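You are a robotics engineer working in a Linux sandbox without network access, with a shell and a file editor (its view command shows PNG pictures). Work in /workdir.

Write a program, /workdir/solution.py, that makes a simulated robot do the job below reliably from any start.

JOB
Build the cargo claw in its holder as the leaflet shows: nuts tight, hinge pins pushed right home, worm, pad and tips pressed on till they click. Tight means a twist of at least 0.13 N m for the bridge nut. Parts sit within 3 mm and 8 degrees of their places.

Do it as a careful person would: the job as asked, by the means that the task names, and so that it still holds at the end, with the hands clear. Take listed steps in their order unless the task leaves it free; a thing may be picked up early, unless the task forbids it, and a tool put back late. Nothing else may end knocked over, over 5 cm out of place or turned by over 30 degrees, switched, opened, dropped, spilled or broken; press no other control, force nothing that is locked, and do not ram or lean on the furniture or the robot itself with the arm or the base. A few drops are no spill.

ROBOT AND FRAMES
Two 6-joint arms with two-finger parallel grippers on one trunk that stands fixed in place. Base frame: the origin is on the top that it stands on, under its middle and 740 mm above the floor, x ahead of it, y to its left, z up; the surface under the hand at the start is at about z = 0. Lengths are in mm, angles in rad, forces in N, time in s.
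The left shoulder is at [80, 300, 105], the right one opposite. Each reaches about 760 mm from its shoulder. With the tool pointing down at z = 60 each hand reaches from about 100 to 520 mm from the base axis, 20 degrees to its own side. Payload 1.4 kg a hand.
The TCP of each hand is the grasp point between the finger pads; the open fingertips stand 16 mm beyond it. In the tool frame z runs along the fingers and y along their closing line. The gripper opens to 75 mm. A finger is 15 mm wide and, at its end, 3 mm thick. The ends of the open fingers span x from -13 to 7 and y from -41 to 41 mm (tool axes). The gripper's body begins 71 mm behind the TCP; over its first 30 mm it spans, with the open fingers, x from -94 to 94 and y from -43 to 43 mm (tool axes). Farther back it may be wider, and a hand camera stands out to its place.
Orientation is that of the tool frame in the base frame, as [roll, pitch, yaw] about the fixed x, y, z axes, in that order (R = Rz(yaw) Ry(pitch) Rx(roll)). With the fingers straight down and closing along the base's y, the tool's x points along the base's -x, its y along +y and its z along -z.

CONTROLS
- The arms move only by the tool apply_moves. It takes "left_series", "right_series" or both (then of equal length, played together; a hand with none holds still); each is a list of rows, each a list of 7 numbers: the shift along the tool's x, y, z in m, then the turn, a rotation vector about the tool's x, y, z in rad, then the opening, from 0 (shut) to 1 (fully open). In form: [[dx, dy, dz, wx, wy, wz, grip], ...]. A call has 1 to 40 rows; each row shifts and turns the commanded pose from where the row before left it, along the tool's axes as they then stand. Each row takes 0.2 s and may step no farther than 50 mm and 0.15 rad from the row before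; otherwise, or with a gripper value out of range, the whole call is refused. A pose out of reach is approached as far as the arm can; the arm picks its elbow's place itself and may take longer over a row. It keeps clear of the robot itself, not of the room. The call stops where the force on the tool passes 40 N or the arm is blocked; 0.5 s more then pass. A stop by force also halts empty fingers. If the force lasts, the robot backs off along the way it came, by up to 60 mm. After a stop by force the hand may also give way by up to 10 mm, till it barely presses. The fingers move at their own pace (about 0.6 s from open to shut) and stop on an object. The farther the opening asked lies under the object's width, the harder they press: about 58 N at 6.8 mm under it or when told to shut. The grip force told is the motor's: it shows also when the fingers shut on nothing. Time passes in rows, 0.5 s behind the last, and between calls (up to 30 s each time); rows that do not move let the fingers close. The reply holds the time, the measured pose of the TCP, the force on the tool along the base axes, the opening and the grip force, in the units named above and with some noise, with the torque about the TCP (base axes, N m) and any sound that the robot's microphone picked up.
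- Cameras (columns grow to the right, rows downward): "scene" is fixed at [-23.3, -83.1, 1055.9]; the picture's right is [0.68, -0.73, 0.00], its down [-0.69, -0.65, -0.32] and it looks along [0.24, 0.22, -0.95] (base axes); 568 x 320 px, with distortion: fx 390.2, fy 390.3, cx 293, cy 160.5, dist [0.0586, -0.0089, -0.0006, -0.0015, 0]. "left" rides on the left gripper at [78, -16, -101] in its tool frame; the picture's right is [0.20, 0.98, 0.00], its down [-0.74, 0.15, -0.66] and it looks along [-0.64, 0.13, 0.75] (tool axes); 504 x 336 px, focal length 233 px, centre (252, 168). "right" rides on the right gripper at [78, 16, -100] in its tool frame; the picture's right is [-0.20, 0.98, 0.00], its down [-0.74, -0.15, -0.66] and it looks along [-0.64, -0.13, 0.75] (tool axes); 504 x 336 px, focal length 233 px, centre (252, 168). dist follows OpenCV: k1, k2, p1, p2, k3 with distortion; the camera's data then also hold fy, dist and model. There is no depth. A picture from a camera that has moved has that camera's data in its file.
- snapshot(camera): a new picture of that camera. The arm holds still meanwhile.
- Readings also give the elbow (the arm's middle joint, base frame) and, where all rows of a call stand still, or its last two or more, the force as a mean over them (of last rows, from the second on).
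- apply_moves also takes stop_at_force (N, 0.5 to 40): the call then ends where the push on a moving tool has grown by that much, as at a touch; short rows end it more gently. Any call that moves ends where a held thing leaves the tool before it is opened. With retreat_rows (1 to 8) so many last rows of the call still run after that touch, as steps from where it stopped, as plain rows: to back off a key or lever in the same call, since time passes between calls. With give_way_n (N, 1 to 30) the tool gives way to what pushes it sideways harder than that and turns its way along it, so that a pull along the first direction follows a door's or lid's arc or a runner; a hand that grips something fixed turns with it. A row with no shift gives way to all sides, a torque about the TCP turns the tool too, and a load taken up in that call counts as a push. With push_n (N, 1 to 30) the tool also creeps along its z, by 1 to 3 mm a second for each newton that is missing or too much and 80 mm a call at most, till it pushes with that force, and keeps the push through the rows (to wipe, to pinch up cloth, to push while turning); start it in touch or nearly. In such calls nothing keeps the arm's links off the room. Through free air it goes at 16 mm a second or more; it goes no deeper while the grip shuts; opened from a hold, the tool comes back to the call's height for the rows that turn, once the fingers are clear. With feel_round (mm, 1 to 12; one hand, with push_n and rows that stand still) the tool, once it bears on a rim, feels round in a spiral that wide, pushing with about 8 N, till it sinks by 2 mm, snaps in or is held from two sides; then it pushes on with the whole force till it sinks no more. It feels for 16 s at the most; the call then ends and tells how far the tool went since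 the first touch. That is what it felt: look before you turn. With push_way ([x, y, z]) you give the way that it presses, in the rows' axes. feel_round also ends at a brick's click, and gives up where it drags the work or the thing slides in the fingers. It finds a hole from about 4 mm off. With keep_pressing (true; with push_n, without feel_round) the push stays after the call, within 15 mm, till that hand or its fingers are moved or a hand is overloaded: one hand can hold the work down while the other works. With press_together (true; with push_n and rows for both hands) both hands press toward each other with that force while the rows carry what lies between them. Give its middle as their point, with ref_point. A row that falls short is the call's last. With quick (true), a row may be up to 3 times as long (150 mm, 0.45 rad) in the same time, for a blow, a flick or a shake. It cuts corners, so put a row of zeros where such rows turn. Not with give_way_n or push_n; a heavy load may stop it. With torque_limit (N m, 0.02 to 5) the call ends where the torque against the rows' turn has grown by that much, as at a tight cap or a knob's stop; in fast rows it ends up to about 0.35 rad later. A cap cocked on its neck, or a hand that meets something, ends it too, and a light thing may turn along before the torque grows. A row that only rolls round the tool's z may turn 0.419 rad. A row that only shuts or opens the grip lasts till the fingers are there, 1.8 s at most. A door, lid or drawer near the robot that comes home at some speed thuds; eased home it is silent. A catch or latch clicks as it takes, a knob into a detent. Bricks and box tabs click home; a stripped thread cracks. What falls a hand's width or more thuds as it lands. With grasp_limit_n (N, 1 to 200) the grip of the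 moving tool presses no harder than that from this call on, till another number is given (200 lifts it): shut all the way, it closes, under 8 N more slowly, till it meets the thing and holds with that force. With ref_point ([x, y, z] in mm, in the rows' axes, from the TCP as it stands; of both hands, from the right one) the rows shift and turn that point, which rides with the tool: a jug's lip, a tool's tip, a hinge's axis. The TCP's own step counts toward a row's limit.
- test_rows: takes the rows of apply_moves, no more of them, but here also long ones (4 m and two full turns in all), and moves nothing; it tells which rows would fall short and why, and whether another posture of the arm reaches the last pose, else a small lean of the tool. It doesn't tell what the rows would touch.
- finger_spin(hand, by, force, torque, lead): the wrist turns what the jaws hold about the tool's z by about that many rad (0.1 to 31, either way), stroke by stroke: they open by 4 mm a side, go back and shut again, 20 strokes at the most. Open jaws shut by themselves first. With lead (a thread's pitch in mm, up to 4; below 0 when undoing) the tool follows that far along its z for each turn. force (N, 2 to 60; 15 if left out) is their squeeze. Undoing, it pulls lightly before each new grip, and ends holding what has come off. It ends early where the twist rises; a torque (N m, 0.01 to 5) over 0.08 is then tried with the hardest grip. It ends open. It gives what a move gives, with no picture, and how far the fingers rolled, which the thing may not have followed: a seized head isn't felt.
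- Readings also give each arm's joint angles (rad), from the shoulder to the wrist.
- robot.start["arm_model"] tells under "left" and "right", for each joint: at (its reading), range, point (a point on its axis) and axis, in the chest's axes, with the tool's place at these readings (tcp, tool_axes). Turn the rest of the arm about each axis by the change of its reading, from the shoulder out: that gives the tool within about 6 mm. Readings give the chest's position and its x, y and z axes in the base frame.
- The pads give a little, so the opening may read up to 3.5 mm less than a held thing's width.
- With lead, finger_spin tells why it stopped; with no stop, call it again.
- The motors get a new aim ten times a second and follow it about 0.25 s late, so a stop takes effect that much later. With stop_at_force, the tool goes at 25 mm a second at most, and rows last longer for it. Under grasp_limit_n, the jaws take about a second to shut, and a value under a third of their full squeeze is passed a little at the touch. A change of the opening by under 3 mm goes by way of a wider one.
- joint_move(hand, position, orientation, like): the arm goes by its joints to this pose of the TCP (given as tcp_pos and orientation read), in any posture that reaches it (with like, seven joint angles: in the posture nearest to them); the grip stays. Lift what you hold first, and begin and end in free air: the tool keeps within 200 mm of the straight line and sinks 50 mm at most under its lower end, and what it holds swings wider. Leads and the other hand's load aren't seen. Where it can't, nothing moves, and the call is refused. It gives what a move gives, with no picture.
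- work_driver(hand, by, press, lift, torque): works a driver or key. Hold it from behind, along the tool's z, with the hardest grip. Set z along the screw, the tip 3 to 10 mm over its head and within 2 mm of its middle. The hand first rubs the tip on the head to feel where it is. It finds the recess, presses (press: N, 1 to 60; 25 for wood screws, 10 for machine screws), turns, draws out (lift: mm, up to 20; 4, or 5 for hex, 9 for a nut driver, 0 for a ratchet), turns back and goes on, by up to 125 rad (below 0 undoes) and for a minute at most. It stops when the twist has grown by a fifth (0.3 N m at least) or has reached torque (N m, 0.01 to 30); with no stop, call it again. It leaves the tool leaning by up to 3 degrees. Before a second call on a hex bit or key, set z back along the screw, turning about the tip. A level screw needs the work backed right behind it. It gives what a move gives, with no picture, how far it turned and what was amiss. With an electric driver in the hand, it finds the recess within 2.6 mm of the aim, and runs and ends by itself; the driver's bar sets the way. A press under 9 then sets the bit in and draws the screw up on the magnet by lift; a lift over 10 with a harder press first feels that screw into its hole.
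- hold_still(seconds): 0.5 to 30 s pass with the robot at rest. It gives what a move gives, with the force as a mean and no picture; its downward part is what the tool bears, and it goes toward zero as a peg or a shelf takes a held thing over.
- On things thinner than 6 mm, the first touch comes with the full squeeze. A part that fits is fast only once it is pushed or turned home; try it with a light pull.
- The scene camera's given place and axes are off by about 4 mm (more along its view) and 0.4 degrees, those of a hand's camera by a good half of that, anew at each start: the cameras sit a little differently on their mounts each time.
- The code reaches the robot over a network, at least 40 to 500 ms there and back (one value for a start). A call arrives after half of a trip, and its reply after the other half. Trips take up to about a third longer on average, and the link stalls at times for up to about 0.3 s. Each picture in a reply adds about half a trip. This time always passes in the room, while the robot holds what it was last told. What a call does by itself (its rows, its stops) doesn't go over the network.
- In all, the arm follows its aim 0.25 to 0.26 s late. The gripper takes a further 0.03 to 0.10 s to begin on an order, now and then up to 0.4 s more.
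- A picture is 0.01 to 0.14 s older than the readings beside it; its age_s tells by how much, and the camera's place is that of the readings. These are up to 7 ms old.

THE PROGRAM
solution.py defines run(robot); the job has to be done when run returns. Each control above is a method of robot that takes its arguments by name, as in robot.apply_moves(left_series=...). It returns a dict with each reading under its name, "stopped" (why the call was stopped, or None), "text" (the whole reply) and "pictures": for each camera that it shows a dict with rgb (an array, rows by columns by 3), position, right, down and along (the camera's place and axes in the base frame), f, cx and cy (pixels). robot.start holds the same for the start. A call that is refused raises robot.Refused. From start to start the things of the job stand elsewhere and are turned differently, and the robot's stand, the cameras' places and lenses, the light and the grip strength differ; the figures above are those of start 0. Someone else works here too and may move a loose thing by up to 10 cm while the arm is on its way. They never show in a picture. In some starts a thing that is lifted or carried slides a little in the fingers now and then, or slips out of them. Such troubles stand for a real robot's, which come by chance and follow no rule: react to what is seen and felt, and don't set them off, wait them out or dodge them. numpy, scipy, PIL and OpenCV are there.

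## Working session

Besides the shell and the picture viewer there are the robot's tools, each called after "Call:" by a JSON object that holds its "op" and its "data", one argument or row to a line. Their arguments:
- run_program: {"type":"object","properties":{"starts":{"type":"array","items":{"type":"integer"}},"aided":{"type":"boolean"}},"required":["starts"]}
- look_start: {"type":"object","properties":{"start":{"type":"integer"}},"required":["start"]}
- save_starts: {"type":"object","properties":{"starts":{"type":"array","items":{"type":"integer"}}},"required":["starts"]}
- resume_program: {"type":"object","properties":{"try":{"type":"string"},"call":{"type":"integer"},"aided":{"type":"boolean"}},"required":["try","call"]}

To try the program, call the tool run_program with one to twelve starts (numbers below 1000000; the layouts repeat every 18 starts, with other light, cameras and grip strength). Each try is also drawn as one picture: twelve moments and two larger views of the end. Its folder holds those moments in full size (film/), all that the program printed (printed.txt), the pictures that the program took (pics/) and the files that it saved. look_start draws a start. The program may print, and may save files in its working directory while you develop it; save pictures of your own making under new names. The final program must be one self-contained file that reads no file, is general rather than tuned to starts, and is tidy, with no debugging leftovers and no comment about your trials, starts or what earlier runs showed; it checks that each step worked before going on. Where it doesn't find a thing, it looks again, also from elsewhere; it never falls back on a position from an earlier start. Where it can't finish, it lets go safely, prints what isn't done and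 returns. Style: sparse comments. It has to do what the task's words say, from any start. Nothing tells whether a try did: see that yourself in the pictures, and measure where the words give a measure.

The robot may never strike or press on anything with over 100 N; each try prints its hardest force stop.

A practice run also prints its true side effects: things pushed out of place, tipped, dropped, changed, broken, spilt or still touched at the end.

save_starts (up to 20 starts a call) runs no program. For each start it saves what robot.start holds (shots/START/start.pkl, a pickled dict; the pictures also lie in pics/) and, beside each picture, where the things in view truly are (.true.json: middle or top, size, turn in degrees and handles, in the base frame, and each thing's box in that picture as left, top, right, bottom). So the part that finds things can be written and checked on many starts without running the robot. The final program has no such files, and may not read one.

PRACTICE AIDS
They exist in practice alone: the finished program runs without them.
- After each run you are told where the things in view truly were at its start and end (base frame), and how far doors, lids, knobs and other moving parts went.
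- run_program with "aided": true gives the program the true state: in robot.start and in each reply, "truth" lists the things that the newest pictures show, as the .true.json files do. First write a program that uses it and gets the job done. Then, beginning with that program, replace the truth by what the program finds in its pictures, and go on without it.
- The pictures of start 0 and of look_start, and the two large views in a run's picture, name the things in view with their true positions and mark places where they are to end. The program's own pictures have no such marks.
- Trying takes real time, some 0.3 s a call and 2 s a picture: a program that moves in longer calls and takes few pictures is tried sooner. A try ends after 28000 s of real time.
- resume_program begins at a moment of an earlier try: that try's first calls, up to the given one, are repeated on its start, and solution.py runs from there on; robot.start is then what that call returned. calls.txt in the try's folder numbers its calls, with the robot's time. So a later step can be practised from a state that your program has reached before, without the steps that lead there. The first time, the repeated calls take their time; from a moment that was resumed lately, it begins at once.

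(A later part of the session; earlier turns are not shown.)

```bash
cd /workdir; cat src/j_hand.py
```

```text
# ---------------------------------------------------------------- picking and placing

GAP, OVER = 2.5, 5
AIMS = np.moveaxis(np.mgrid[-6:6.1:0.25, -6:6.1:0.25], 0, -1)


def passing(offsets, room):
    """The chance that a nose so far off its line gets past a ledge."""
    return 1 / (1 + norm(offsets / room, axis=-1) ** 6)


class Handler(Planner):
    """Takes parts up and brings them into their seats."""

    def go(self, arm, speed, *goals, rest=1):
        """Moves along straight lines through true tool poses."""
        path = np.vstack([arm.line(b, a) for a, b in zip((arm.tool(), *goals), goals)])
        if arm.link.room(path).min() < -0.03 or not arm.follow(path, speed, None, rest):
            raise Setback("the hand did not get through")

    def leave(self, arm, speed=50):
        """Goes back out of a tight place, the way that the hand came."""
        refuge, arm.refuge = arm.refuge, None
        if refuge is not None:
            reachable = arm.link.room(arm.line(refuge)).min() > -0.03
            self.go(arm, speed, refuge if reachable else arm.tool() @ shift(z=-25), rest=2)

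    def in_jaws(self, part, cov):
        """Turns a covariance about the pinch, in the tool's axes, into one of the held part."""
        A = adjoint(inv(part.local()) @ shift(*PINCH))
        cov = A @ cov @ A.T
        if part.kind.round:
            cov[5] = cov[:, 5] = 0
        return cov

    def slide(self, part, mm, deg):
        """Covariance of a slide between the jaws, which goes mostly downward."""
        down = np.r_[part.parent.tool()[2, :3] * [1, 0, 1], 0, 0, 0] * mm
        return self.in_jaws(part, spread([0.6 * mm, 0.1 * mm, 0.6 * mm], [0.2 * deg, deg, 0.2 * deg]) + np.outer(down, down))

    def unsure_grip(self, part):
        """Covariance of a part just grasped; the camera tells least along its line of sight."""
        ray = unit(PINCH - part.parent.lens[:3, 3])
        ray = np.r_[ray * [1, 0, 1] * 0.75 / np.clip(-part.parent.tool()[2, :3] @ ray, 0.3, 0.68), 0, 0, 0]
        return self.in_jaws(part, spread([0.5, 0.22, 0.5], [0.6, 1, 0.6]) + np.outer(ray, ray))

    def forget(self, part):
        self.lost[part.kind.name] = part.centre()
        self.ghosts += [(part.kind, part.pose())] * (part.parent is None)
        if part.seat:
            part.seat.part = None
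        if part in self.things:
            self.things.remove(part)

    def check_grip(self, arm):
        if arm.held and arm.width < arm.held.width - 5.5:
            part, arm.held = arm.held, None
            self.forget(part)
            raise Setback(f"the {part.kind.name} slipped out")

    def gauge(self, view, parent=None):
        """Measures the holder, and a part in it that the next one goes onto."""
        if view.sees(self.holder, 1):
            view.take_bearings(self.holder)
        if parent not in (None, self.holder) and view.sees(parent, 1):
            self.belief.loosen(parent.block, parent.seat.play / 12)
            fit, slack = view.measure(parent, surprise=3.5), 16 * parent.seat.play
            if not fit.good and (wide := view.fit(parent, slack)).alike and wide.score > max(0.55, fit.score + 0.1):
                log("    parent moved", wide.change * [1, 1, 1, 57, 57, 57], "%.2f %.2f" % (fit.score, wide.score))  #dev
                self.belief.loosen(parent.block, slack)
                view.take(wide)

    def sight(self, arm, seat=None, pressed=False):
        """Measures the held part, which may have slid, and what its seat belongs to. False if the part is amiss."""
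        self.check_grip(arm)
        view, part, tries = View(arm, self.things), arm.held, []
        if seat:
            self.gauge(view, seat.parent)
        for handicap, mm, deg in ((0, 0.05, 1.2 if pressed else 0.2), (0.1, 2, 5), (0.14, 5, 12)):
            cov = self.slide(part, mm, deg)
            fit = view.fit(part, cov)
            rise = part.pose()[2, :3] @ (apply(twist(fit.change), part.middle) - part.middle)
            handicap += 0.03 * max(fit.surprise - 2.5, 0) + 0.1 * (rise > 1.5 and not pressed)
            tries.append((fit.score * fit.alike - handicap, cov, fit))
            hidden = tries[0][2].shown < 0.65 * part.shown
            if hidden or tries[-1][0] > part.score - 0.08:
                break
        _, cov, fit = max(tries, key=lambda one: one[0])
        fit.good = fit.score > 0.4 and (fit.alike or fit.surprise < 3 and fit.count > 15)
        if fit.good:
            self.belief.loosen(part.block, cov)
            view.take(fit)
            part.score, part.shown = fit.score, part.shown or fit.shown
        show(view, [(part, fit)] + FITS)  #dev
        if fit is not tries[0][2]: log("    slid", fit.good, fit.change * [1, 1, 1, 57, 57, 57], [round(t[2].score, 2) for t in tries])  #dev
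        if hidden: log("    hidden %.2f %.2f" % (fit.shown, part.shown))  #dev
        return fit.good or hidden

    def approach(self, move, opening):
        """Brings the open jaws round a part."""
        arm, part = move.arm, move.part
        goal, planned = lambda: part.pose() @ move.hold, part.centre()
        self.travel(arm, arm.joints_for(moved(goal(), move.out)), opening)
        doubt = part.seat.play / 12 if part.seat else lying(part.kind, part.pose(), 1, 1.5)
        self.belief.loosen(part.block, doubt)
        view = self.look(arm)
        fit = view.measure(part, surprise=8) if part in self.things else None
        if fit: show(view, [(part, fit)])  #dev
        if not part.seat and not (fit and fit.good):
            self.forget(part)
            raise Setback(f"the {part.kind.name} is not where it was")
        arm.refuge = moved(goal(), move.out)
        way = arm.line(goal(), arm.refuge)
        if norm(part.centre() - planned) > 8 or not self.terrain(arm, part).around(arm, way, hand_points(opening - 2)[::2]).all():
            arm.refuge = None
            raise Setback(f"the {part.kind.name} has to be reached another way")
        self.go(arm, 45, arm.refuge, moved(goal(), unit(move.out)), rest=2)
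        view = View(arm, self.things)
        self.gauge(view)
        self.belief.loosen(part.block, doubt / 4)
        fit = view.measure(part, surprise=9)
        show(view, [(part, fit)])  #dev
        if not fit.good and not part.seat:
            raise Setback(f"the {part.kind.name} was lost from sight")
        weight = leeway(UP, 1.7, 1.5, 2, 6 if part.kind.round else 2.5)
        arm.settle(goal(), PINCH, weight, 4)
        if norm(weight @ arm.error(goal(), PINCH)) > 3:
            raise Setback(f"the jaws did not get round the {part.kind.name}")

    def grasp(self, move):
        arm, part, opening = move.arm, move.part, move.width + move.part.gap
        self.approach(move, opening)
        error = untwist(inv(arm.tool() @ shift(*PINCH)) @ part.pose() @ move.hold @ shift(*PINCH))
        log("  closing", error * [1, 1, 1, 57, 57, 57], tell(self, part))  #dev
        arm.shut()
        log("  closed", arm.width, arm.squeeze, arm.force)  #dev
        if not -5 < arm.width - move.width < 2:
            arm.wait(3, max(opening, arm.width + part.gap))
            raise Setback(f"the jaws missed the {part.kind.name}")
        part.grip = shift(*PINCH) @ twist(error * [1, 0, 1, 0, 1, 0]) @ shift(*-PINCH) @ inv(move.hold)
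        part.width, part.hold = move.width, move.hold
        arm.held, arm.refuge = part, moved(arm.tool(), self.lift(part))
        self.regard(arm)

    def regard(self, arm):
        """Starts afresh from the pose in which the held part was grasped."""
        part = arm.held
        part.put(arm, part.grip, 1e-8 * np.eye(6))
        part.score, part.shown, part.exit, part.gap = 0.65, 0, None, WIDE
        self.belief.loosen(part.block, self.unsure_grip(part))

    def pick(self, move):
        self.grasp(move)
        self.leave(move.arm, 45)
        self.sight(move.arm)

    def target(self, part, seat, turn, back, aside=(0, 0)):
        """The tool's pose that has the held part so far back from its seat, and so far off its line."""
        return moved(seat.pose() @ turn, np.r_[aside, -back] @ seat.axes()) @ inv(part.local())

    def offset(self, part, seat):
        """How far the part's nose is off its line, in two directions, and how far it has yet to go."""
        return seat.axes() @ (apply(part.pose(), seat.nose) - apply(seat.pose(), seat.nose)) * [1, 1, -1]

    def offset_change(self, part, seat):
        """The change of that offset per change of the belief."""
        W, G = part.place()
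        return (seat.axes() * [[1], [1], [-1]]) @ np.c_[np.eye(3), -skew(apply(W, seat.nose))] @ (G - seat.parent.place()[1])

    def stance_for(self, arm, seat, terrain):
        """The stance at a seat for the held part; a grip that is only a little off the planned one may count as that."""
        part, hold = arm.held, inv(arm.held.local())
        off = untwist(inv(hold) @ part.hold)
        holds = np.array([hold, hold @ twist(off / max(1, norm(off[:3]) / 3, norm(off[3:]) / 0.06))])
        exact, near = self.stances(arm, terrain, part.kind, seat.pose(), seat.turns, holds, part.width + seat.gap - 2,
                                   -seat.way() * (seat.entry + HOVER), 0.02)
        return exact if np.isfinite(exact.cost) else near

    def carry(self, arm, seat):
        """Brings the held part before its seat. Returns the stance for it."""
        part, terrain = arm.held, self.terrain(arm)
        stance = self.stance_for(arm, seat, terrain)
        if np.isinf(stance.cost):
            raise Setback(f"the {part.kind.name} cannot be seated as it is held")
        backs = seat.entry + HOVER + np.arange(0, 50, 5)
        Q = arm.joints_for(np.array([self.target(part, seat, stance.turn, back) for back in backs]))
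        Q = Q[np.cumprod(arm.link.room(Q) > 0.01) > 0]
        clear = terrain.around(arm, Q, self.load_points(arm, arm.width))
        k = np.argmax(np.minimum(clear, 10) * np.cumprod(terrain.around(arm, Q, hand_points(arm.width)) > 0))
        log("  carry", "%.1f" % stance.cost, Q[k], backs[k], clear[k], stance.out)  #dev
        self.travel(arm, Q[k])
        if not self.sight(arm, seat) and not self.sight(arm, seat) and seat.parent:
            part.suspect = True
            raise Setback(f"the {part.kind.name} cannot be made out in the hand")
        arm.refuge = self.target(part, seat, stance.turn, backs[k])
        return stance

    def chances(self, part, seat, room, misses):
        """For each of the aims, how likely it is to get the nose past a ledge that it has missed at some offsets."""
        H = self.offset_change(part, seat)[:2]
        doubt = H @ self.belief.P @ H.T + 0.6 ** 2 * np.eye(2)
        hole = (1 + ((AIMS @ inv(doubt)) * AIMS).sum(-1) / 3) ** -2.5
        for miss in misses:
            hole *= 1 - 0.9 * passing(AIMS - miss, room)
        chance = cv2.filter2D(hole, -1, passing(AIMS, room), borderType=cv2.BORDER_CONSTANT)
        return chance * np.exp(-(AIMS ** 2).sum(-1) / 40)

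    def align(self, arm, seat, turn, ledge, misses):
        """Holds the nose just short of a ledge, where it has a good chance to pass. False if it stays far off."""
        part, nose = arm.held, apply(arm.held.local(), seat.nose)
        weight = leeway(seat.way(), 1, 1.2, 1.3, 6 if part.kind.round else 1)
        weight[:3, :3] = seat.axes() / np.r_[np.clip(ledge.room / 2.5, 0.35, 1), 1.2][:, None]
        for k in range(7):
            if k in (1 if misses else 0, 4):
                self.sight(arm, seat)
            chance, offset = self.chances(part, seat, ledge.room, [miss - ledge.centre for miss in misses]), self.offset(part, seat)
            aim, off = AIMS.reshape(-1, 2)[chance.argmax()] + ledge.centre, norm(AIMS + ledge.centre - offset[:2], axis=2)
            goal = self.target(part, seat, turn, ledge.depth + GAP, aim)
            log("    align", offset, aim, "%.2f" % (chance.flat[off.argmin()] / chance.max()), np.degrees(arm.error(goal, nose)[3:]), arm.force)  #dev
            ready = abs(offset[2] - ledge.depth - GAP) < 1.5 + 0.15 * k and norm((weight @ arm.error(goal, nose))[3:]) < 1.1 + 0.2 * k
            if ready and chance.flat[off.argmin()] > (0.88 - 0.04 * k) * chance.max():
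                return True
            arm.nudge(goal, nose, weight)
        return norm(self.offset(part, seat)[:2] - aim) < 4

    def press(self, arm, seat, turn, ledge, vigour):
        """Moves the held part on until it clicks, bears on something or is deep enough to sink by itself.
        Returns the offset at which its nose came to the ledge."""
        part, efforts = arm.held, [(force, rocking) for force in seat.presses for rocking in (False, True)]
        nose, start = apply(part.local(), seat.nose), self.offset(part, seat)
        step = max(start[2] - ledge.depth, 0) + OVER
        free = arm.advance(seat.way(), nose, step) > step - 2.5
        touch = (2 * start + self.offset(part, seat)) / 3
        for _ in range(16):
            self.check_grip(arm)
            offset = self.offset(part, seat)
            log("  pressed", free, offset, arm.force, arm.clicked)  #dev
            if self.taken(arm, seat) or offset[2] < -7:
                break
            if free and offset[2] > 1.5:
                step = min(offset[2] + (not seat.sinks), 9)
                centre = next((ahead.centre for ahead in seat.ledges if ahead.depth < offset[2]), 0)
                aside = np.where((ledge.room < 2) & (offset[2] < ledge.depth), offset[:2], centre)
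                self.go(arm, 25, self.target(part, seat, turn, offset[2] - step, aside))
                free = offset[2] - self.offset(part, seat)[2] > step - 2
                continue
            inside = seat.gate.depth - offset[2]
            fitting = [(force, rocking) for force, rocking in efforts if
                       (inside > 4 and offset[2] > seat.jams if rocking else inside > 1.5 or force == seat.presses[0])]
            if not fitting:
                break
            force, rocking = fitting[0]
            if rocking:
                log("  rock", force)  #dev
                arm.rock(0.8 * force * seat.way(), 2.5 * seat.axes()[:2], nose)
            else:
                arm.push(force * vigour ** (inside > 1.5) * seat.way(), nose)
            free = offset[2] - self.offset(part, seat)[2] > 1.5
            if not free:
                efforts.remove(fitting[0])
        return touch[:2]

    def taken(self, arm, seat):
        """Whether the seat has clicked, or the part is where it sinks by itself."""
        return arm.clicked if seat.clicks else seat.sinks and self.offset(arm.held, seat)[2] < 1.5

    def bearing(self, part, seat):
        """Works out which ledge has stopped the nose, and learns from that. Returns None if it passed them all."""
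        H, accounts, room = self.offset_change(part, seat), [], np.array([5.0, 5.0])
        for ledge in [*seat.ledges, None]:
            mean, sd = np.array([0, 0, ledge.depth if ledge else -seat.sinks]), np.r_[np.hypot(room / 2, 0.35), 0.5]
            doubt, gap = H @ self.belief.P @ H.T + np.diag(sd ** 2), mean - self.offset(part, seat)
            accounts.append((gap @ np.linalg.solve(doubt, gap) + np.log(np.linalg.det(doubt)), ledge, mean, sd))
            room = np.minimum(room, ledge.room + abs(ledge.centre) if ledge else 0)
        misfit, ledge, mean, sd = min(accounts, key=lambda account: account[0])
        sd *= max(1, misfit / 20)
        log("  bearing", self.offset(part, seat), np.sqrt(np.diag(H @ self.belief.P @ H.T)), np.round([a[0] for a in accounts], 1), tell(self, part))  #dev
        for k in [0, 1] * (ledge is not seat.ledges[0]) + [2] * bool(ledge):
            self.belief.learn(H[k], mean[k] - self.offset(part, seat)[k], sd[k])
        log("  learnt", self.offset(part, seat))  #dev
        return ledge

    def insert(self, arm, seat, turn):
        """Gets the held part into its seat, by sight and by what each touch tells."""
        part, arm.clicked, misses = arm.held, False, defaultdict(list)
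        for vigour in (1, 1.25, 1.45):
            ledge, start = seat.gate, arm.refuge
            if ledge is not seat.ledges[0]:
                start = self.target(part, seat, turn, seat.entry + GAP + 2, ledge.centre)
                self.go(arm, 35, start)
                arm.settle(start, apply(part.local(), seat.nose), leeway(seat.way(), 1.2, 3, 2, 2))
            self.go(arm, 35, start, self.target(part, seat, turn, ledge.depth + GAP + 0.5, ledge.centre), rest=2)
            for count in range(6):
                if not self.align(arm, seat, turn, ledge, misses[ledge.depth]):
                    break
                log("  aligned %.0f" % self.robot.clock, len(misses[ledge.depth]), self.offset(part, seat), tell(self, part))  #dev
                touch = self.press(arm, seat, turn, ledge, vigour)
                if self.taken(arm, seat):
                    return
                before = self.offset(part, seat)
                self.sight(arm, seat, True)
                stop, offset = self.bearing(part, seat), self.offset(part, seat)
                if arm.clicked if seat.clicks else not stop and offset[2] < seat.slack + 0.3 * count:
                    return
                stop = stop or (ledge if seat.clicks else Ledge(offset[2], np.array([3.0, 3.0]), np.zeros(2)))
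                misses[stop.depth].append(touch + (offset - before)[:2] if stop is ledge else offset[:2])
                ledge = stop
            arm.relax()
            self.go(arm, 30, arm.refuge, rest=0)
            arm.sync(arm.aim)
            self.belief.loosen(part.block, self.unsure_grip(part))
            self.sight(arm, seat, True)
        part.suspect = True
        raise Setback(f"the {part.kind.name} does not go in")

    def set_down(self, arm, seat, turn):
        part = arm.held
        goal, foot = self.target(part, seat, turn, 4), apply(part.local(), part.middle)
        self.go(arm, 35, arm.refuge, goal)
        arm.settle(goal, foot, leeway(UP, 5, 2, 1.5, 8))
        for _ in range(3):
            step = max(apply(arm.tool(), self.load_points(arm, arm.width))[:, 2].min() - TABLE, 0) + 4
            if arm.advance(-UP, foot, step) < step - 2:
                break
        log("  down", self.offset(part, seat), arm.force)  #dev
        if apply(arm.tool(), self.load_points(arm, arm.width))[:, 2].min() > 8:
            self.table[norm(CELLS - part.centre() * [1, 1, 0], axis=2) < part.radius + 30] = False
            raise Setback("something lies in the way")

    def unseat(self, part, T):
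        """Counts a part that stands short of its seat, at T, as loose again."""
        part.put(None, T, spread(1, 1))
        part.seat.part, part.seat = None, None

    def check_seated(self, view, part, clicked):
        seat = part.seat
        way = np.r_[part.pose()[:3, :3].T @ seat.way(), 0, 0, 0]
        home, short = view.fit(part), view.fit(part, np.outer(way, way) * 6 ** 2)
        log("  check", "%.2f %.2f %.1f" % (home.score, short.score, -short.change @ way))  #dev
        seen_short = short.alike and -short.change @ way > seat.slack and short.score > max(home.score + 0.12, 0.5)
        if not clicked if seat.clicks else seen_short:
            self.unseat(part, part.pose() @ twist(short.change))
            raise Setback(f"the {part.kind.name} is not home")

    def release(self, arm, seat, stance):
        """Lets go of a part that is in its seat or on the table, and looks whether it stays."""
        part, kind = arm.held, seat.kind
        arm.relax()
        if seat.clicks and not arm.clicked:
            arm.push(seat.presses[-1] * seat.way(), apply(part.local(), seat.nose))
            arm.relax()
        W = part.pose()
        arm.wait(2, part.width + seat.gap)
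        arm.held, arm.refuge = None, moved(arm.tool(), stance.out)
        if seat.parent:
            part.put(seat.parent, moved(seat.T, -seat.sinks * UP), seat.play)
            seat.part, part.seat = part, seat
        elif kind.stands(seat.T):
            W = kind.stood(W)
            part.put(None, W, lying(kind, W, 3, 4))
        else:
            part.put(None, W, spread(3, 4))
            part.suspect = True
        self.leave(arm)
        view = View(arm, self.things)
        self.gauge(view)
        if seat.parent:
            self.check_seated(view, part, arm.clicked)
        fit = view.measure(part, surprise=3.5 if seat.parent else 6)
        if not seat.parent and not fit.good:
            self.belief.loosen(part.block, lying(kind, W, 10, 15))
            fit = view.measure(part, 0.58)
        show(view, FITS[::-1])  #dev
        log("  released %.0f" % self.robot.clock, part.kind.name, fit.good, self.belief.x[part.block] * [1, 1, 1, 57, 57, 57], tell(self, part))  #dev
        if not seat.parent and (part.suspect or not fit.good):
            self.forget(part)

    def place(self, arm, seat):
        stance = self.carry(arm, seat)
        if seat.parent:
            self.insert(arm, seat, stance.turn)
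        else:
            self.set_down(arm, seat, stance.turn)
        self.release(arm, seat, stance)
```

```bash
cd /workdir; cat src/k_job.py; cat drive.py lib.py
```

```text
# ---------------------------------------------------------------- the job

NUT_HOME, PITCH, TIGHT, STROKE = 88.2, 0.8, 0.25, 8
SNAP = (6.5, 10.5, 15, 20)
TIME_ALLOWED = 3600


def pokes():
    """Tool poses in which the jaws' tips are foremost along x, at the origin, as far up as a pin's head goes."""
    points = hand_points(2)
    for lean, cant, heading in itertools.product(range(0, 41, 10), (0, -15, 15), range(0, 360, 30)):
        T = shift(z=-0.5) @ turn_x(cant) @ turn_y(-lean) @ pointing(heading, 0) @ shift(-1, 0, -15)
        X = apply(T, points)
        x, y, z = max(X[(X[:, 2] < 8) & (abs(X[:, 1]) < 7)], key=lambda point: point[0] - 0.02 * point[2])
        if z < 3:
            yield moved(T, (-x, -y / 2, 0))


POKES = np.array(list(pokes()))


class Job(Handler):
    def __init__(self, robot):
        super().__init__(robot)
        self.shunned, self.lost = [], {}

    def find(self, kind):
        if len(self.all(kind)) < kind.count:
            self.recover(kind, self.lost.get(kind.name, self.holder.centre()))
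        self.ghosts = []
        if not self.loose(kind):
            raise Setback(f"no {kind.name} was found")
        return self.loose(kind)

    def transfer(self, move):
        log("MOVE %.0f" % self.robot.clock, move.seat.kind.name, move.arm.name, "%.1f" % move.cost, move.part.centre().round(), "->", move.seat.pose()[:3, 3].round(), "lean %.0f" % angle(move.hold[:3, 2], -UP), apply(move.hold, PINCH), move.out)  #dev
        # A stance that fails stays on this list.
        self.shunned.append((move.arm.name, move.part.pose() @ move.hold, 6))
        self.pick(move)
        self.shunned[-1] = move.arm.name, move.put, 2
        self.place(move.arm, move.seat)
        self.shunned.pop()

    def put_down(self, arm):
        """Stands the held part on bare table, or else lays it there."""
        self.check_grip(arm)
        part, terrain = arm.held, self.terrain(arm)
        cost = lambda spot: self.stance_for(arm, spot, terrain).cost + norm(spot.T[:3, 3] - arm.tool()[:3, 3]) / 100
        as_held = resting(turn_y(180), self.load_points(arm, arm.width + LOOSE)) @ part.local()
        for rest, askew in ((part.kind.upright, False), (part.kind.upright, True), (part.kind.side, True), (moved(as_held, 4 * UP), False)):
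            spots = [(cost(spot), spot) for spots in self.spots(part.kind, rest, askew) for spot in spots]
            least, spot = min(spots, key=lambda pair: pair[0], default=(np.inf, None))
            if np.isfinite(least):
                return self.place(arm, spot)
        raise Setback(f"there is no place for the {part.kind.name}")

    def free_hands(self):
        for arm in self.arms:
            if arm.refuge is not None:
                arm.relax()
                if not arm.held and arm.squeeze > 5:
                    arm.wait(3, max(arm.width, NUT.widths[0]) + 8)
                self.leave(arm, 35)
            if arm.held:
                self.put_down(arm)

    def attempt(self, step, tries):
        """Repeats a step until it succeeds, with free hands for each new try."""
        for _ in range(tries):
            try:
                self.free_hands()
                return step()
            except (Setback, self.robot.Refused) as setback:
                log("SETBACK %.0f" % self.robot.clock, setback)  #dev
                trouble = str(setback)
            if max(arm.clock for arm in self.arms) > TIME_ALLOWED:
                break
        raise Setback(trouble)

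    def fill_one(self, seats):
        empty = [seat for seat in seats if not seat.part]
        if not empty:
            return
        parts = self.find(seats[0].kind)
        for part, seat in itertools.product(parts, empty):
            *aside, short = self.offset(part, seat)
            if norm(aside) < 4 and -seat.sinks - 4 < short < seat.entry + 2:
                part.exit = -seat.way() * (seat.entry + HOVER - short)
        part, seat = self.next_pair(parts, empty) if len(empty) > 1 else (parts[0], empty[0])
        for _ in range(3):
            move = self.next_move(part, seat)
            if move is NO_MOVE:
                self.forget(part)
                raise Setback(f"the {part.kind.name} cannot be reached")
            self.transfer(move)
            if seat.part or part not in self.things:
                return

    def fill(self, seats):
        for _ in range(len(seats) + 6):
            self.attempt(lambda: self.fill_one(seats), 8)
            checkpoint(self)  #dev
            if all(seat.part for seat in seats):
                return [seat.part for seat in seats]
        raise Setback(f"the {seats[0].kind.name} cannot be brought to its place")

    def measure_pins(self, pins):
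        """Looks from above how far the pins are in. One that is not there is forgotten."""
        readings, absences = dict.fromkeys(pins, 0), dict.fromkeys(pins, 0)
        for pin in pins:
            pin.put(self.holder, pin.seat.T @ shift(-1.5), spread([4, 0.4, 0.4], [4, 3, 3]))
        for view in self.views_round(np.mean([pin.centre() for pin in pins], 0), (220, 230, 250, 230, 280)):
            for pin in pins:
                if view.sees(pin) and 50 < angle(pin.centre() - view.arm.camera()[0][:3, 3], pin.seat.way()) < 130:
                    fit = view.measure(pin, 0.68)
                    readings[pin] += fit.good
                    absences[pin] += fit.shown > 0.4 and fit.tinted < 0.3
            show(view, FITS)  #dev
            if min(readings.values()) > 1:
                break
        log("PINS %.0f" % self.robot.clock, list(readings.values()), np.array([self.offset(pin, pin.seat)[2] for pin in pins]), [tell(self, pin) for pin in pins])  #dev
        for pin in pins:
            if absences[pin] > 1 and not readings[pin]:
                self.forget(pin)

    def poke(self, pin):
        """Pushes a pin home by the end of its head, with the tips of the jaws."""
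        seat, way = pin.seat, pin.seat.way()
        end = moved(seat.pose(), apply(pin.pose(), (-PIN_HEAD, 0, 0)) - seat.pose()[:3, 3] - 5 * way)
        choices = []
        for arm in self.hands:
            terrain, poses = self.terrain(arm), end @ POKES
            cost = np.max([self.ease(arm, terrain, moved(poses, UP * rise), hand_points(2)[::2]) for rise in (0, 12, 25)], 0)
            cost += self.ease(arm, self.terrain(arm, pin), moved(poses, 8 * way), hand_points(2)[::2])
            choices += [(c + 0.7 * (arm is not self.active), arm, T) for c, T in zip(cost, poses) if np.isfinite(c)]
        for _, arm, T in sorted(choices, key=lambda choice: choice[0])[:8]:
            self.use(arm)
            if arm.admits(T):
                break
        else:
            raise Setback("the pin's head cannot be reached")
        log("POKE %.0f" % self.robot.clock, arm.name, "%.1f" % _, T[:3, 2], T[:3, 0])  #dev
        tip, goal = apply(inv(T) @ end, (0, 0, 0)), inv(self.holder.pose()) @ T
        self.travel(arm, arm.joints_for(moved(T, 25 * UP)), 2)
        self.gauge(View(arm, self.things))
        T = self.holder.pose() @ goal
        arm.refuge = moved(T, 25 * UP)
        self.go(arm, 35, arm.refuge, T, rest=2)
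        arm.settle(T, tip, leeway(way, 1.5, 2.5, 4, 4))
        log("  poking", arm.error(T, tip)[:3], arm.force)  #dev
        arm.advance(way, tip, 7 + max(self.offset(pin, seat)[2], 0))
        log("  poking", arm.error(T, tip)[:3], arm.force)  #dev
        arm.push(4 * way, tip)
        log("  poking", arm.error(T, tip)[:3], arm.force)  #dev
        arm.rock(4 * way, 0.5 * seat.axes()[:2], tip)
        log("  poking", arm.error(T, tip)[:3], arm.force)  #dev
        arm.relax()
        self.go(arm, 35, T)
        self.leave(arm)

    def fit_pins(self, seats):
        """Puts the pins in, and goes over those that are seen to stand out."""
        unsure = seats
        for count in range(7):
            self.fill(seats)
            pins = [seat.part for seat in unsure]
            self.attempt(lambda: self.measure_pins(pins), 3)
            short = {seat: self.offset(seat.part, seat)[2] if seat.part else np.inf for seat in unsure}
            unsure = [seat for seat in unsure if short[seat] > (0.6, 1.2, 1.2, 1.6, 1.6, 2, 2)[count]]
            if not unsure:
                return
            for seat in filter(lambda seat: seat.part, unsure):
                with contextlib.suppress(Setback):
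                    if short[seat] > (9, 2.5)[count % 2]:
                        self.unseat(seat.part, seat.part.pose())
                    else:
                        self.attempt(lambda: self.poke(seat.part), 2)
        raise Setback("a pin does not go home")

    def widest_sweep(self, nut):
        """The move that takes hold of a nut on its stud, and the turns that the hand can make from there."""
        turns, choices = frame(spin(2, rad(np.arange(0, -720, -STROKE)))), []
        points, home = hand_points(NUT.widths[0] + 10)[::2], moved(nut.pose(), UP * (NUT_HOME - nut.local()[2, 3]))
        for arm in self.hands:
            terrain = self.terrain(arm, nut)
            for grip, cost in zip(NUT.grips[NUT.costs < 4], NUT.costs[NUT.costs < 4]):
                ease = np.max([self.ease(arm, terrain, moved(home @ turns @ grip, UP * rise), points) for rise in (0, 25)], 0)
                for _, run in itertools.groupby(range(len(turns)), lambda k: ease[k] < 3):
                    run = list(run)[1:-1]
                    if len(run) > 4 and ease[run[0]] < 3:
                        move = Move(30 / len(run) + cost + ease[run].mean() / 2, arm, nut, None, turns[run[0]] @ grip, NUT.widths[0], 20 * UP, None)
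                        choices.append((move, turns[:len(run)]))
        if not choices:
            raise Setback("the nut cannot be reached")
        return min(choices, key=lambda choice: choice[0].cost)

    def stroke(self, arm, poses, free):
        """Turns a gripped nut through tool poses, after so many free steps one by one until it is tight.
        Returns the number of steps made."""
        reached = int(np.clip(free, 0, len(poses) - 1))
        if reached and not arm.sweep(poses[:reached + 1], -2.5 * UP, PINCH):
            return int(np.argmin([norm(rotvec(arm.tool()[:3, :3].T @ T[:3, :3])) for T in poses]))
        while reached < len(poses) - 1 and arm.moment[2] < TIGHT and arm.width > NUT.widths[0] - 4:
            reached += 1
            arm.sweep(poses[reached:reached + 1], -2.5 * UP, PINCH)
            log("  twisted", reached, arm.moment)  #dev
        return reached

    def tighten(self, nut):
        """Screws a nut down, stroke by stroke, until the twist shows it to be tight."""
        move, turns = self.widest_sweep(nut)
        arm, opening = move.arm, move.width + 10
        log("TIGHTEN %.0f" % self.robot.clock, arm.name, "lean %.0f" % angle(move.hold[:3, 2], -UP), STROKE * len(turns))  #dev
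        self.approach(move, opening)
        for count in range(3600 // (STROKE * len(turns))):
            left = nut.origin[2, 3] - NUT_HOME
            free = (left - 0.1) / PITCH * 360 / STROKE
            arm.shut(30 if free > len(turns) else 200)
            if abs(arm.width - move.width + 1) > 3:
                raise Setback("the jaws missed the nut")
            reached = self.stroke(arm, nut.pose() @ turns @ move.hold, free)
            tight = arm.moment[2] > TIGHT
            log("  stroke %.0f" % self.robot.clock, "%.2f" % left, reached, arm.moment, arm.force, arm.width, arm.squeeze, tell(self, nut))  #dev
            nut.origin = moved(nut.origin, -UP * min(PITCH * STROKE * reached / 360, left))
            if tight:
                arm.relax()
            arm.wait(2, opening)
            if tight:
                arm.refuge = moved(arm.tool(), move.out)
                self.leave(arm)
                view = View(arm, self.things)  #dev
                log("  tight", tell(self, nut))  #dev
                if left > 1.5:
                    raise Setback("the nut binds before it is down")
                return
            arm.sweep(nut.pose() @ turns[reached::-1] @ move.hold, 0 * UP, PINCH)
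            if count % 4 == 0:
                self.gauge(View(arm, self.things))
            arm.settle(nut.pose() @ move.hold, PINCH, leeway(UP, 1.8, 1.6, 3, 8), 2)
        raise Setback("the nut does not get tight")

    def build(self):
        """Does the leaflet's steps, and yields the name of each as it is done."""
        holder, snug = self.holder, spread(0.15, [0.2, 0.2, 0.01])
        servo, = self.fill([Seat(SERVO, holder, shift(z=26.65), [(8, 0.75, 0.9)], (3,), sinks=12, jams=1.5,
                                 play=spread([0.4, 0.45, 0.1], [0.15, 0.15, 0.7]))])
        yield "servo"
        worm, = self.fill([Seat(WORM, servo, shift(z=37.5), [(6.5, 1.3, 1.3)], SNAP, True, play=snug)])
        yield "worm"
        self.fill([Seat(BUSH, worm, shift(z=21.4), [(10.6, 1.3, 1.3)], play=snug)])
        yield "bush"
        bridge, = self.fill([Seat(BRIDGE, holder, shift(z=77), [(21.65, 1.3, 1.3), (7.1, 3, 3)], (5, 9), jams=1.5)])
        yield "bridge"
        for nut in self.fill([Seat(NUT, holder, shift(x, 0, 93), [(5.65, 1.3, 1.3)], play=snug) for x in (-STUD, STUD)]):
            self.attempt(lambda: self.tighten(nut), 4)
        yield "nuts"
        self.fill([Seat(PAD, bridge, shift(z=11.65), [(6.35, 1.3, 1.3)], SNAP, True, play=snug)])
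        yield "pad"
        hinge = adjoint(shift(z=HINGE[2] - 51.6))
        play = hinge @ spread([0.5, 0.25, 0.15], [0.4, 1.3, 0.6]) @ hinge.T
        ledges = [(45.5, 3.5, 4, 1.2), (28.5, 3, 3, 1.2), (22, 3, 0.7, 1.2), (5.9, 1, 3)]
        fingers = self.fill([Seat(FINGER, holder, clevis @ shift(HINGE[0], 0, 51.6), ledges, (3,), play=play)
                             for clevis in CLEVISES])
        yield "fingers"
        rolls = np.array([turn @ turn_x(deg) for turn in PIN.turns for deg in (0, -4, 4, -6.5, 6.5)])
        self.fit_pins([Seat(PIN, holder, clevis @ shift(HINGE[0], -12.9, HINGE[2]) @ turn_z(90), [(23.2, 1.4, 1.2), (16.3, 3, 3)],
                            (5, 10), jams=-7, slack=4.5, way=(1, 0, 0), nose=(23.2, 0, 0), turns=rolls, play=spread(0.4, [3, 2, 2]))
                       for clevis in CLEVISES])
        yield "pins"
        self.fill([Seat(TIP, finger, shift(4.9, 0, 89.8), [(11.2, 1, 1)], SNAP, True) for finger in fingers])
        yield "tips"

    def finish(self):
        """Lets go of whatever is held, and takes the hands away."""
        try:
            self.attempt(lambda: self.use(None), 4)
        except Setback as trouble:
            print("The hands could not be cleared:", trouble)


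def run(robot):
    job, left = Job(robot), ["servo", "worm", "bush", "bridge", "nuts", "pad", "fingers", "pins", "tips"]
    try:
        job.wake()
        job.attempt(job.survey, 3)
        for step in job.build():
            left.remove(step)
        print("The claw is built.")
    except Setback as trouble:
        print(f"Stopped: {trouble}. Not done: {', '.join(left)}.")
    job.finish()
import sys; sys.path.insert(0,'/workdir')
from lib import *
import traceback,resource
CAP=2350
class Cap(Exception): pass
def run(robot):
    robot=Spy(robot); b=Job(robot); pickle.dump(robot.start,open('start.pkl','wb')); spy_views(b)
    pins,send=Job.fit_pins,Arm.send
    def snd(a,*k,**o):
        if robot.clock>CAP: raise Cap()
        return send(a,*k,**o)
    def pin(b,seats):
        try: pins(b,seats)
        except Setback as e: log('FAILED %.0f'%robot.clock,'pins',e)
        except Cap: raise
        except Exception: log('CRASH',traceback.format_exc()[-900:])
    Job.fit_pins,Arm.send=pin,snd
    try:
        b.wake(); b.attempt(b.survey,3); dump(b)
        log('SURVEY',robot.clock,[a.name for a in b.hands],b.ends,{k.name:len(b.all(k)) for k in PARTS if len(b.all(k))!=k.count})
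        try:
            for step in b.build(): log('DONE %.0f'%robot.clock,step)
        except Setback as e: log('FAILED %.0f'%robot.clock,e)
        b.finish()
    except Cap: log('CAPPED')
    except Exception: log('CRASH',traceback.format_exc()[-900:])
    log('END',robot.clock,len(RECORD),'cpu %.0f'%time.process_time(),'rss',resource.getrusage(0).ru_maxrss//1000)
    pickle.dump(RECORD,open('rec.pkl','wb')); dump(b,'end.pkl')
import glob,os,sys,pickle,time
sys.path.insert(0,'/workdir')
for _f in sorted(glob.glob('/workdir/src/*.py')): exec(compile(open(_f).read(),_f,'exec'))
from tools import montage
np.set_printoptions(precision=2,suppress=True,linewidth=170)
def draw(pic,lines,k=3,win=None,gam=0.7):
    im=pic.rgb[:,:,::-1]
    if win is None: win=(0,0,504,336)
    x0,y0,w,h=win
    M=np.array([[k,0,-k*x0+(k-1)/2],[0,k,-k*y0+(k-1)/2]],float)
    o=cv2.warpAffine(im,M,(int(w*k),int(h*k)),flags=cv2.INTER_CUBIC); o=(255*np.clip(o/230.,0,1)**gam).astype(np.uint8)
    for uv,c in lines:
        for i,p in enumerate(uv):
            q=M@[p[0],p[1],1]
            if abs(q).max()>1e4: continue
            cc=c if isinstance(c,tuple) else ((0,200,0) if c[i]>0.3 else (0,0,255))
            cv2.circle(o,(int(q[0]*8),int(q[1]*8)),8,cc,-1,cv2.LINE_AA,3)
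    return o
def fituv(f): return (f.line.pic.project(apply(f.T,f.line.X)),f.w)
class Fake:
    def __init__(s,n): s.start=pickle.load(open(f'/workdir/shots/{n}/start.pkl','rb'))
DOWN=np.diag([-1,1,-1.])
def lean(a,t,p=(0,0,0),roll=0): return frame((turn_z(a)@turn_y(-t)@turn_z(roll))[:3,:3]@DOWN,p)
def which(robot):
    p=robot.start['pictures']['scene']['position']
    return int(np.argmin([np.linalg.norm(pickle.load(open(f'/workdir/shots/{s}/start.pkl','rb'))['pictures']['scene']['position']-p) for s in range(18)]))
def notes(t): return [l for l in t.split('\n') if l.strip() and not any(l.startswith(k) for k in ('clock','left_','right_','chest')) and 'allow a turn' not in l and l!='taken' and not l.startswith(('stops so far','hardest press'))]
LOG=open('log.txt','w') if 'runs' in os.getcwd() else sys.stdout
def log(*a): print(*a,file=LOG,flush=True)
RECORD=[]; FITS=[]
class Spy:
    "wraps the robot: keeps the last truth"
    def __init__(s,robot): s.r=robot; s.start=robot.start; s.Refused=robot.Refused; s.truth=robot.start.get('truth'); s.clock=0; s.calls=0
    def __getattr__(s,k):
        f=getattr(s.r,k)
        def g(*a,**kw):
            r=f(*a,**kw); s.calls+=1; s.last=r; s.clock=r.get('clock',s.clock)
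            if k=='snapshot': s.truth=r.get('truth')
            return r
        return g
def record(v,b,**kw):
    A=v.arm; os.makedirs('mine',exist_ok=True); j=os.path.abspath('mine/%03d.png'%len(RECORD)); cv2.imwrite(j,v.pic.rgb[:,:,::-1],[cv2.IMWRITE_PNG_COMPRESSION,1])
    RECORD.append(dict(h=A.name,png=j,f=v.pic.f,c=v.pic.centre+0.5,q=[a.q.copy() for a in b.arms],way=A.way.copy(),w=[a.width for a in b.arms],truth=b.robot.truth,C=A.camera()[0],**kw))
def replay(b,r):
    for a,q,w in zip(b.arms,r['q'],r['w']): a.note(a.link.pose(q)); a.width=w
    A=b.arms[r['h']=='right']; A.way=r['way'].copy()
    return A,Picture(dict(rgb=rgb_of(r),f=r['f'],cx=r['c'][0],cy=r['c'][1]))
def refine(builder,P,obs,fixed=(),iters=4,psig=3.0,wide=2.0,verbose=True):
    """obs: list of dict(pic,T,T0,cov,others). joint fit of parameters and poses"""
    keys=[k for k in P if k not in fixed]; P=dict(P); P0=dict(P)
    for it in range(iters):
        sh=Shape(builder(P)); dV=[]
        for k in keys:
            Q=dict(P); Q[k]+=0.01; dV.append((np.vstack([V for V,_ in builder(Q)])-sh.V)/0.01)
        dV=np.array(dV); A=np.eye(len(keys))/psig**2; b=np.array([(P0[k]-P[k]) for k in keys])/psig**2; sc=[]
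        for o in obs:
            f=Fit(o['pic'],sh,o['T0'],o['cov'],o.get('others',()),o['T'],(wide if it<iters-2 else 1.2,),step=o.get('step',2.5))
            o['T']=f.T; o['fit']=f; l=f.line; sc.append(f.score)
            if f.count<6: continue
            r,w,J=l.match(f.T,wide*0.7 if it<iters-2 else 0.8)
            e=sh.ends[l.edge]; dX=dV[:,e[:,0]]*(1-l.t)[None,:,None]+dV[:,e[:,1]]*l.t[None,:,None]
            K=np.einsum('knj,nj->nk',dX,J[:,:3]); pr=inv(o['cov'])
            Hjj=J.T@(J*w[:,None])+pr; Hjk=J.T@(K*w[:,None]); gj=J.T@(w*r)-pr@untwist(inv(o['T0'])@f.T)
            A+=K.T@(K*w[:,None])-Hjk.T@np.linalg.solve(Hjj,Hjk); b+=K.T@(w*r)-Hjk.T@np.linalg.solve(Hjj,gj)
        d=np.linalg.solve(A,b)
        for k,x in zip(keys,d): P[k]+=x
    sd=np.sqrt(np.diag(inv(A)))
    if verbose: print('score',np.mean(sc).round(3),', '.join('%s=%.2f'%(k,P[k])+('?' if s>0.25 else '') for k,s in zip(keys,sd)))
    return P
def G(p): return type('o',(),p)
SH={'bearing bridge':'bridge','bridge nut':'nut','bronze bush':'bush','claw servo':'servo','hinge pin':'pin','palm pad':'pad','rubber tip':'tip','toothed finger':'finger','worm gear':'worm'}
def tpose(t):
    "pose of my model from a truth entry (upright things)"
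    n=SH[t['name']]; c=t['centre']; y=t['yaw']; T=shift(c[0],c[1],t['foot_top_z'][0])
    if n=='servo': return T@turn_z(y+90)@shift(0,-10.1)
    if n=='finger': return T@turn_z(y)@shift(1.3)
    if n=='bridge': return T@turn_z(y+90)
    if n=='pin': return shift(*c)@turn_z(y+90)@shift(1)
    return T@turn_z(y)
class Rec:
    def __init__(s,d): s.start=pickle.load(open(d+'/start.pkl','rb')); s.rec=pickle.load(open(d+'/rec.pkl','rb'))
    def truths(s):
        T={}
        for r in s.rec:
            for t in r['truth'] or []:
                if t['name'] in SH: T[(t['name'],tuple(t['centre']))]=t
        return [T[k] for k in sorted(T)]
DBG=[]
def spy_views(b):
    "record every view"
    old=View.__init__
    def init(v,arm,things,pic=None):
        old(v,arm,things,pic)
        if pic is None: record(v,b,tag=sys._getframe(1).f_code.co_name,clock=b.robot.clock)
    View.__init__=init
def truth_error(b,TR):
    o=[]
    for th in b.things:
        m=[t for t in TR if SH.get(t['name'])==th.kind.name and norm(tpose(t)[:3,3]-th.pose()[:3,3])<25]
        if m:
            e=tpose(m[0])[:3,3]-th.pose()[:3,3]; dy=0 if th.kind.round else wrap(yaw_of(tpose(m[0]))-yaw_of(th.pose()),360/len(th.kind.turns) if th.kind is not PIN else 360)
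            if norm(e)>3.5 or abs(dy)>4: o.append('%s e%.0f y%.0f'%(th.kind.name,norm(e),dy))
        else: o.append('%s@%s/%.0f'%(th.kind.name,th.pose()[:2,3].round().astype(int),yaw_of(th.pose())))
    return ' '.join(o)
def dump(b,name='bench.pkl'):
    r=b.robot; b.robot=None
    for a in b.arms: a.robot=None
    class P(pickle.Pickler):
        def persistent_id(s,o):
            if isinstance(o,Kind): return ('k',o.name)
            if isinstance(o,Shape):
                for k in KINDS.values():
                    if k.shape is o: return ('s',k.name)
    P(open(name,'wb')).dump(b); b.robot=r
    for a in b.arms: a.robot=r
def undump(name,robot=None):
    class U(pickle.Unpickler):
        def persistent_load(s,p): return KINDS[p[1]] if p[0]=='k' else KINDS[p[1]].shape
    b=U(open(name,'rb')).load(); b.robot=robot
    for a in b.arms: a.robot=robot
    return b
KINDS={k.name:k for k in PARTS+[HOLDER,RACK]}
SHOWN=[0]
def show(view,fits):
    "log the fits of a view and keep a picture of them"
    SHOWN[0]+=1; n=len(RECORD)-1
    log('    #%d'%n,' '.join('%s:%.2f/%.1f%s'%(t.kind.name,f.score,f.surprise,'' if f.good else '!') for t,f in fits), (untwist(inv(shift(*PINCH))@fits[0][0].local())[:3] if isinstance(fits[0][0].parent,Arm) else ''))
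    if RECORD: RECORD[-1]['fits']=[(t.kind.name,f.T,f.good,f.line.pic.project(apply(f.T,f.line.X)).astype(np.float32),getattr(f,'w',np.zeros(len(f.line))).astype(np.float32)) for t,f in fits]; RECORD[-1]['items']=[(t.kind.name,inv(view.arm.camera()[0])@t.pose()) for t in view.things]; RECORD[-1]['lens']=view.arm.lens_pose()
def tell(b,part):
    m=[t for t in getattr(b.robot,'truth',None) or [] if SH.get(t['name'])==part.kind.name and norm(t['centre']-part.centre())<25]
    h=[t for t in getattr(b.robot,'truth',None) or [] if 'holder' in t['name']]
    return ['true %s yaw %s z %s'%(np.array(t['centre']),t['yaw'],t['foot_top_z']) for t in m]
def checkpoint(b):
    if 'runs' in os.getcwd():
        n=b.robot.calls; dump(b,'bench%d.pkl'%n); log('CHECKPOINT',n,b.robot.clock,'cpu %.0f'%time.process_time()); pickle.dump(RECORD,open('rec.pkl','wb'))

def rgb_of(r): return cv2.imread(r['png'])[:,:,::-1].copy() if isinstance(r['png'],str) else cv2.imdecode(r['png'],1)
def pic_of(r): return Picture(dict(rgb=rgb_of(r),f=r['f'],cx=r['c'][0],cy=r['c'][1]))
def resume(robot,path):
    "continue from a checkpoint pickle"
    robot=Spy(robot); b=undump('/workdir/runs/'+path,robot); robot.calls=int(re.findall(r'\d+',path)[-1]); robot.clock=robot.start['clock']; spy_views(b)
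    b.__dict__.setdefault('shunned',[])
    for a in b.arms:
        if not hasattr(a,'flex'): a.flex,a.strain=b.belief.add(0,a.FLEX/2),np.zeros(6)
    return b
BIAS=[0]
def TEST_BIAS(k): return BIAS[0]*(k==0)
```

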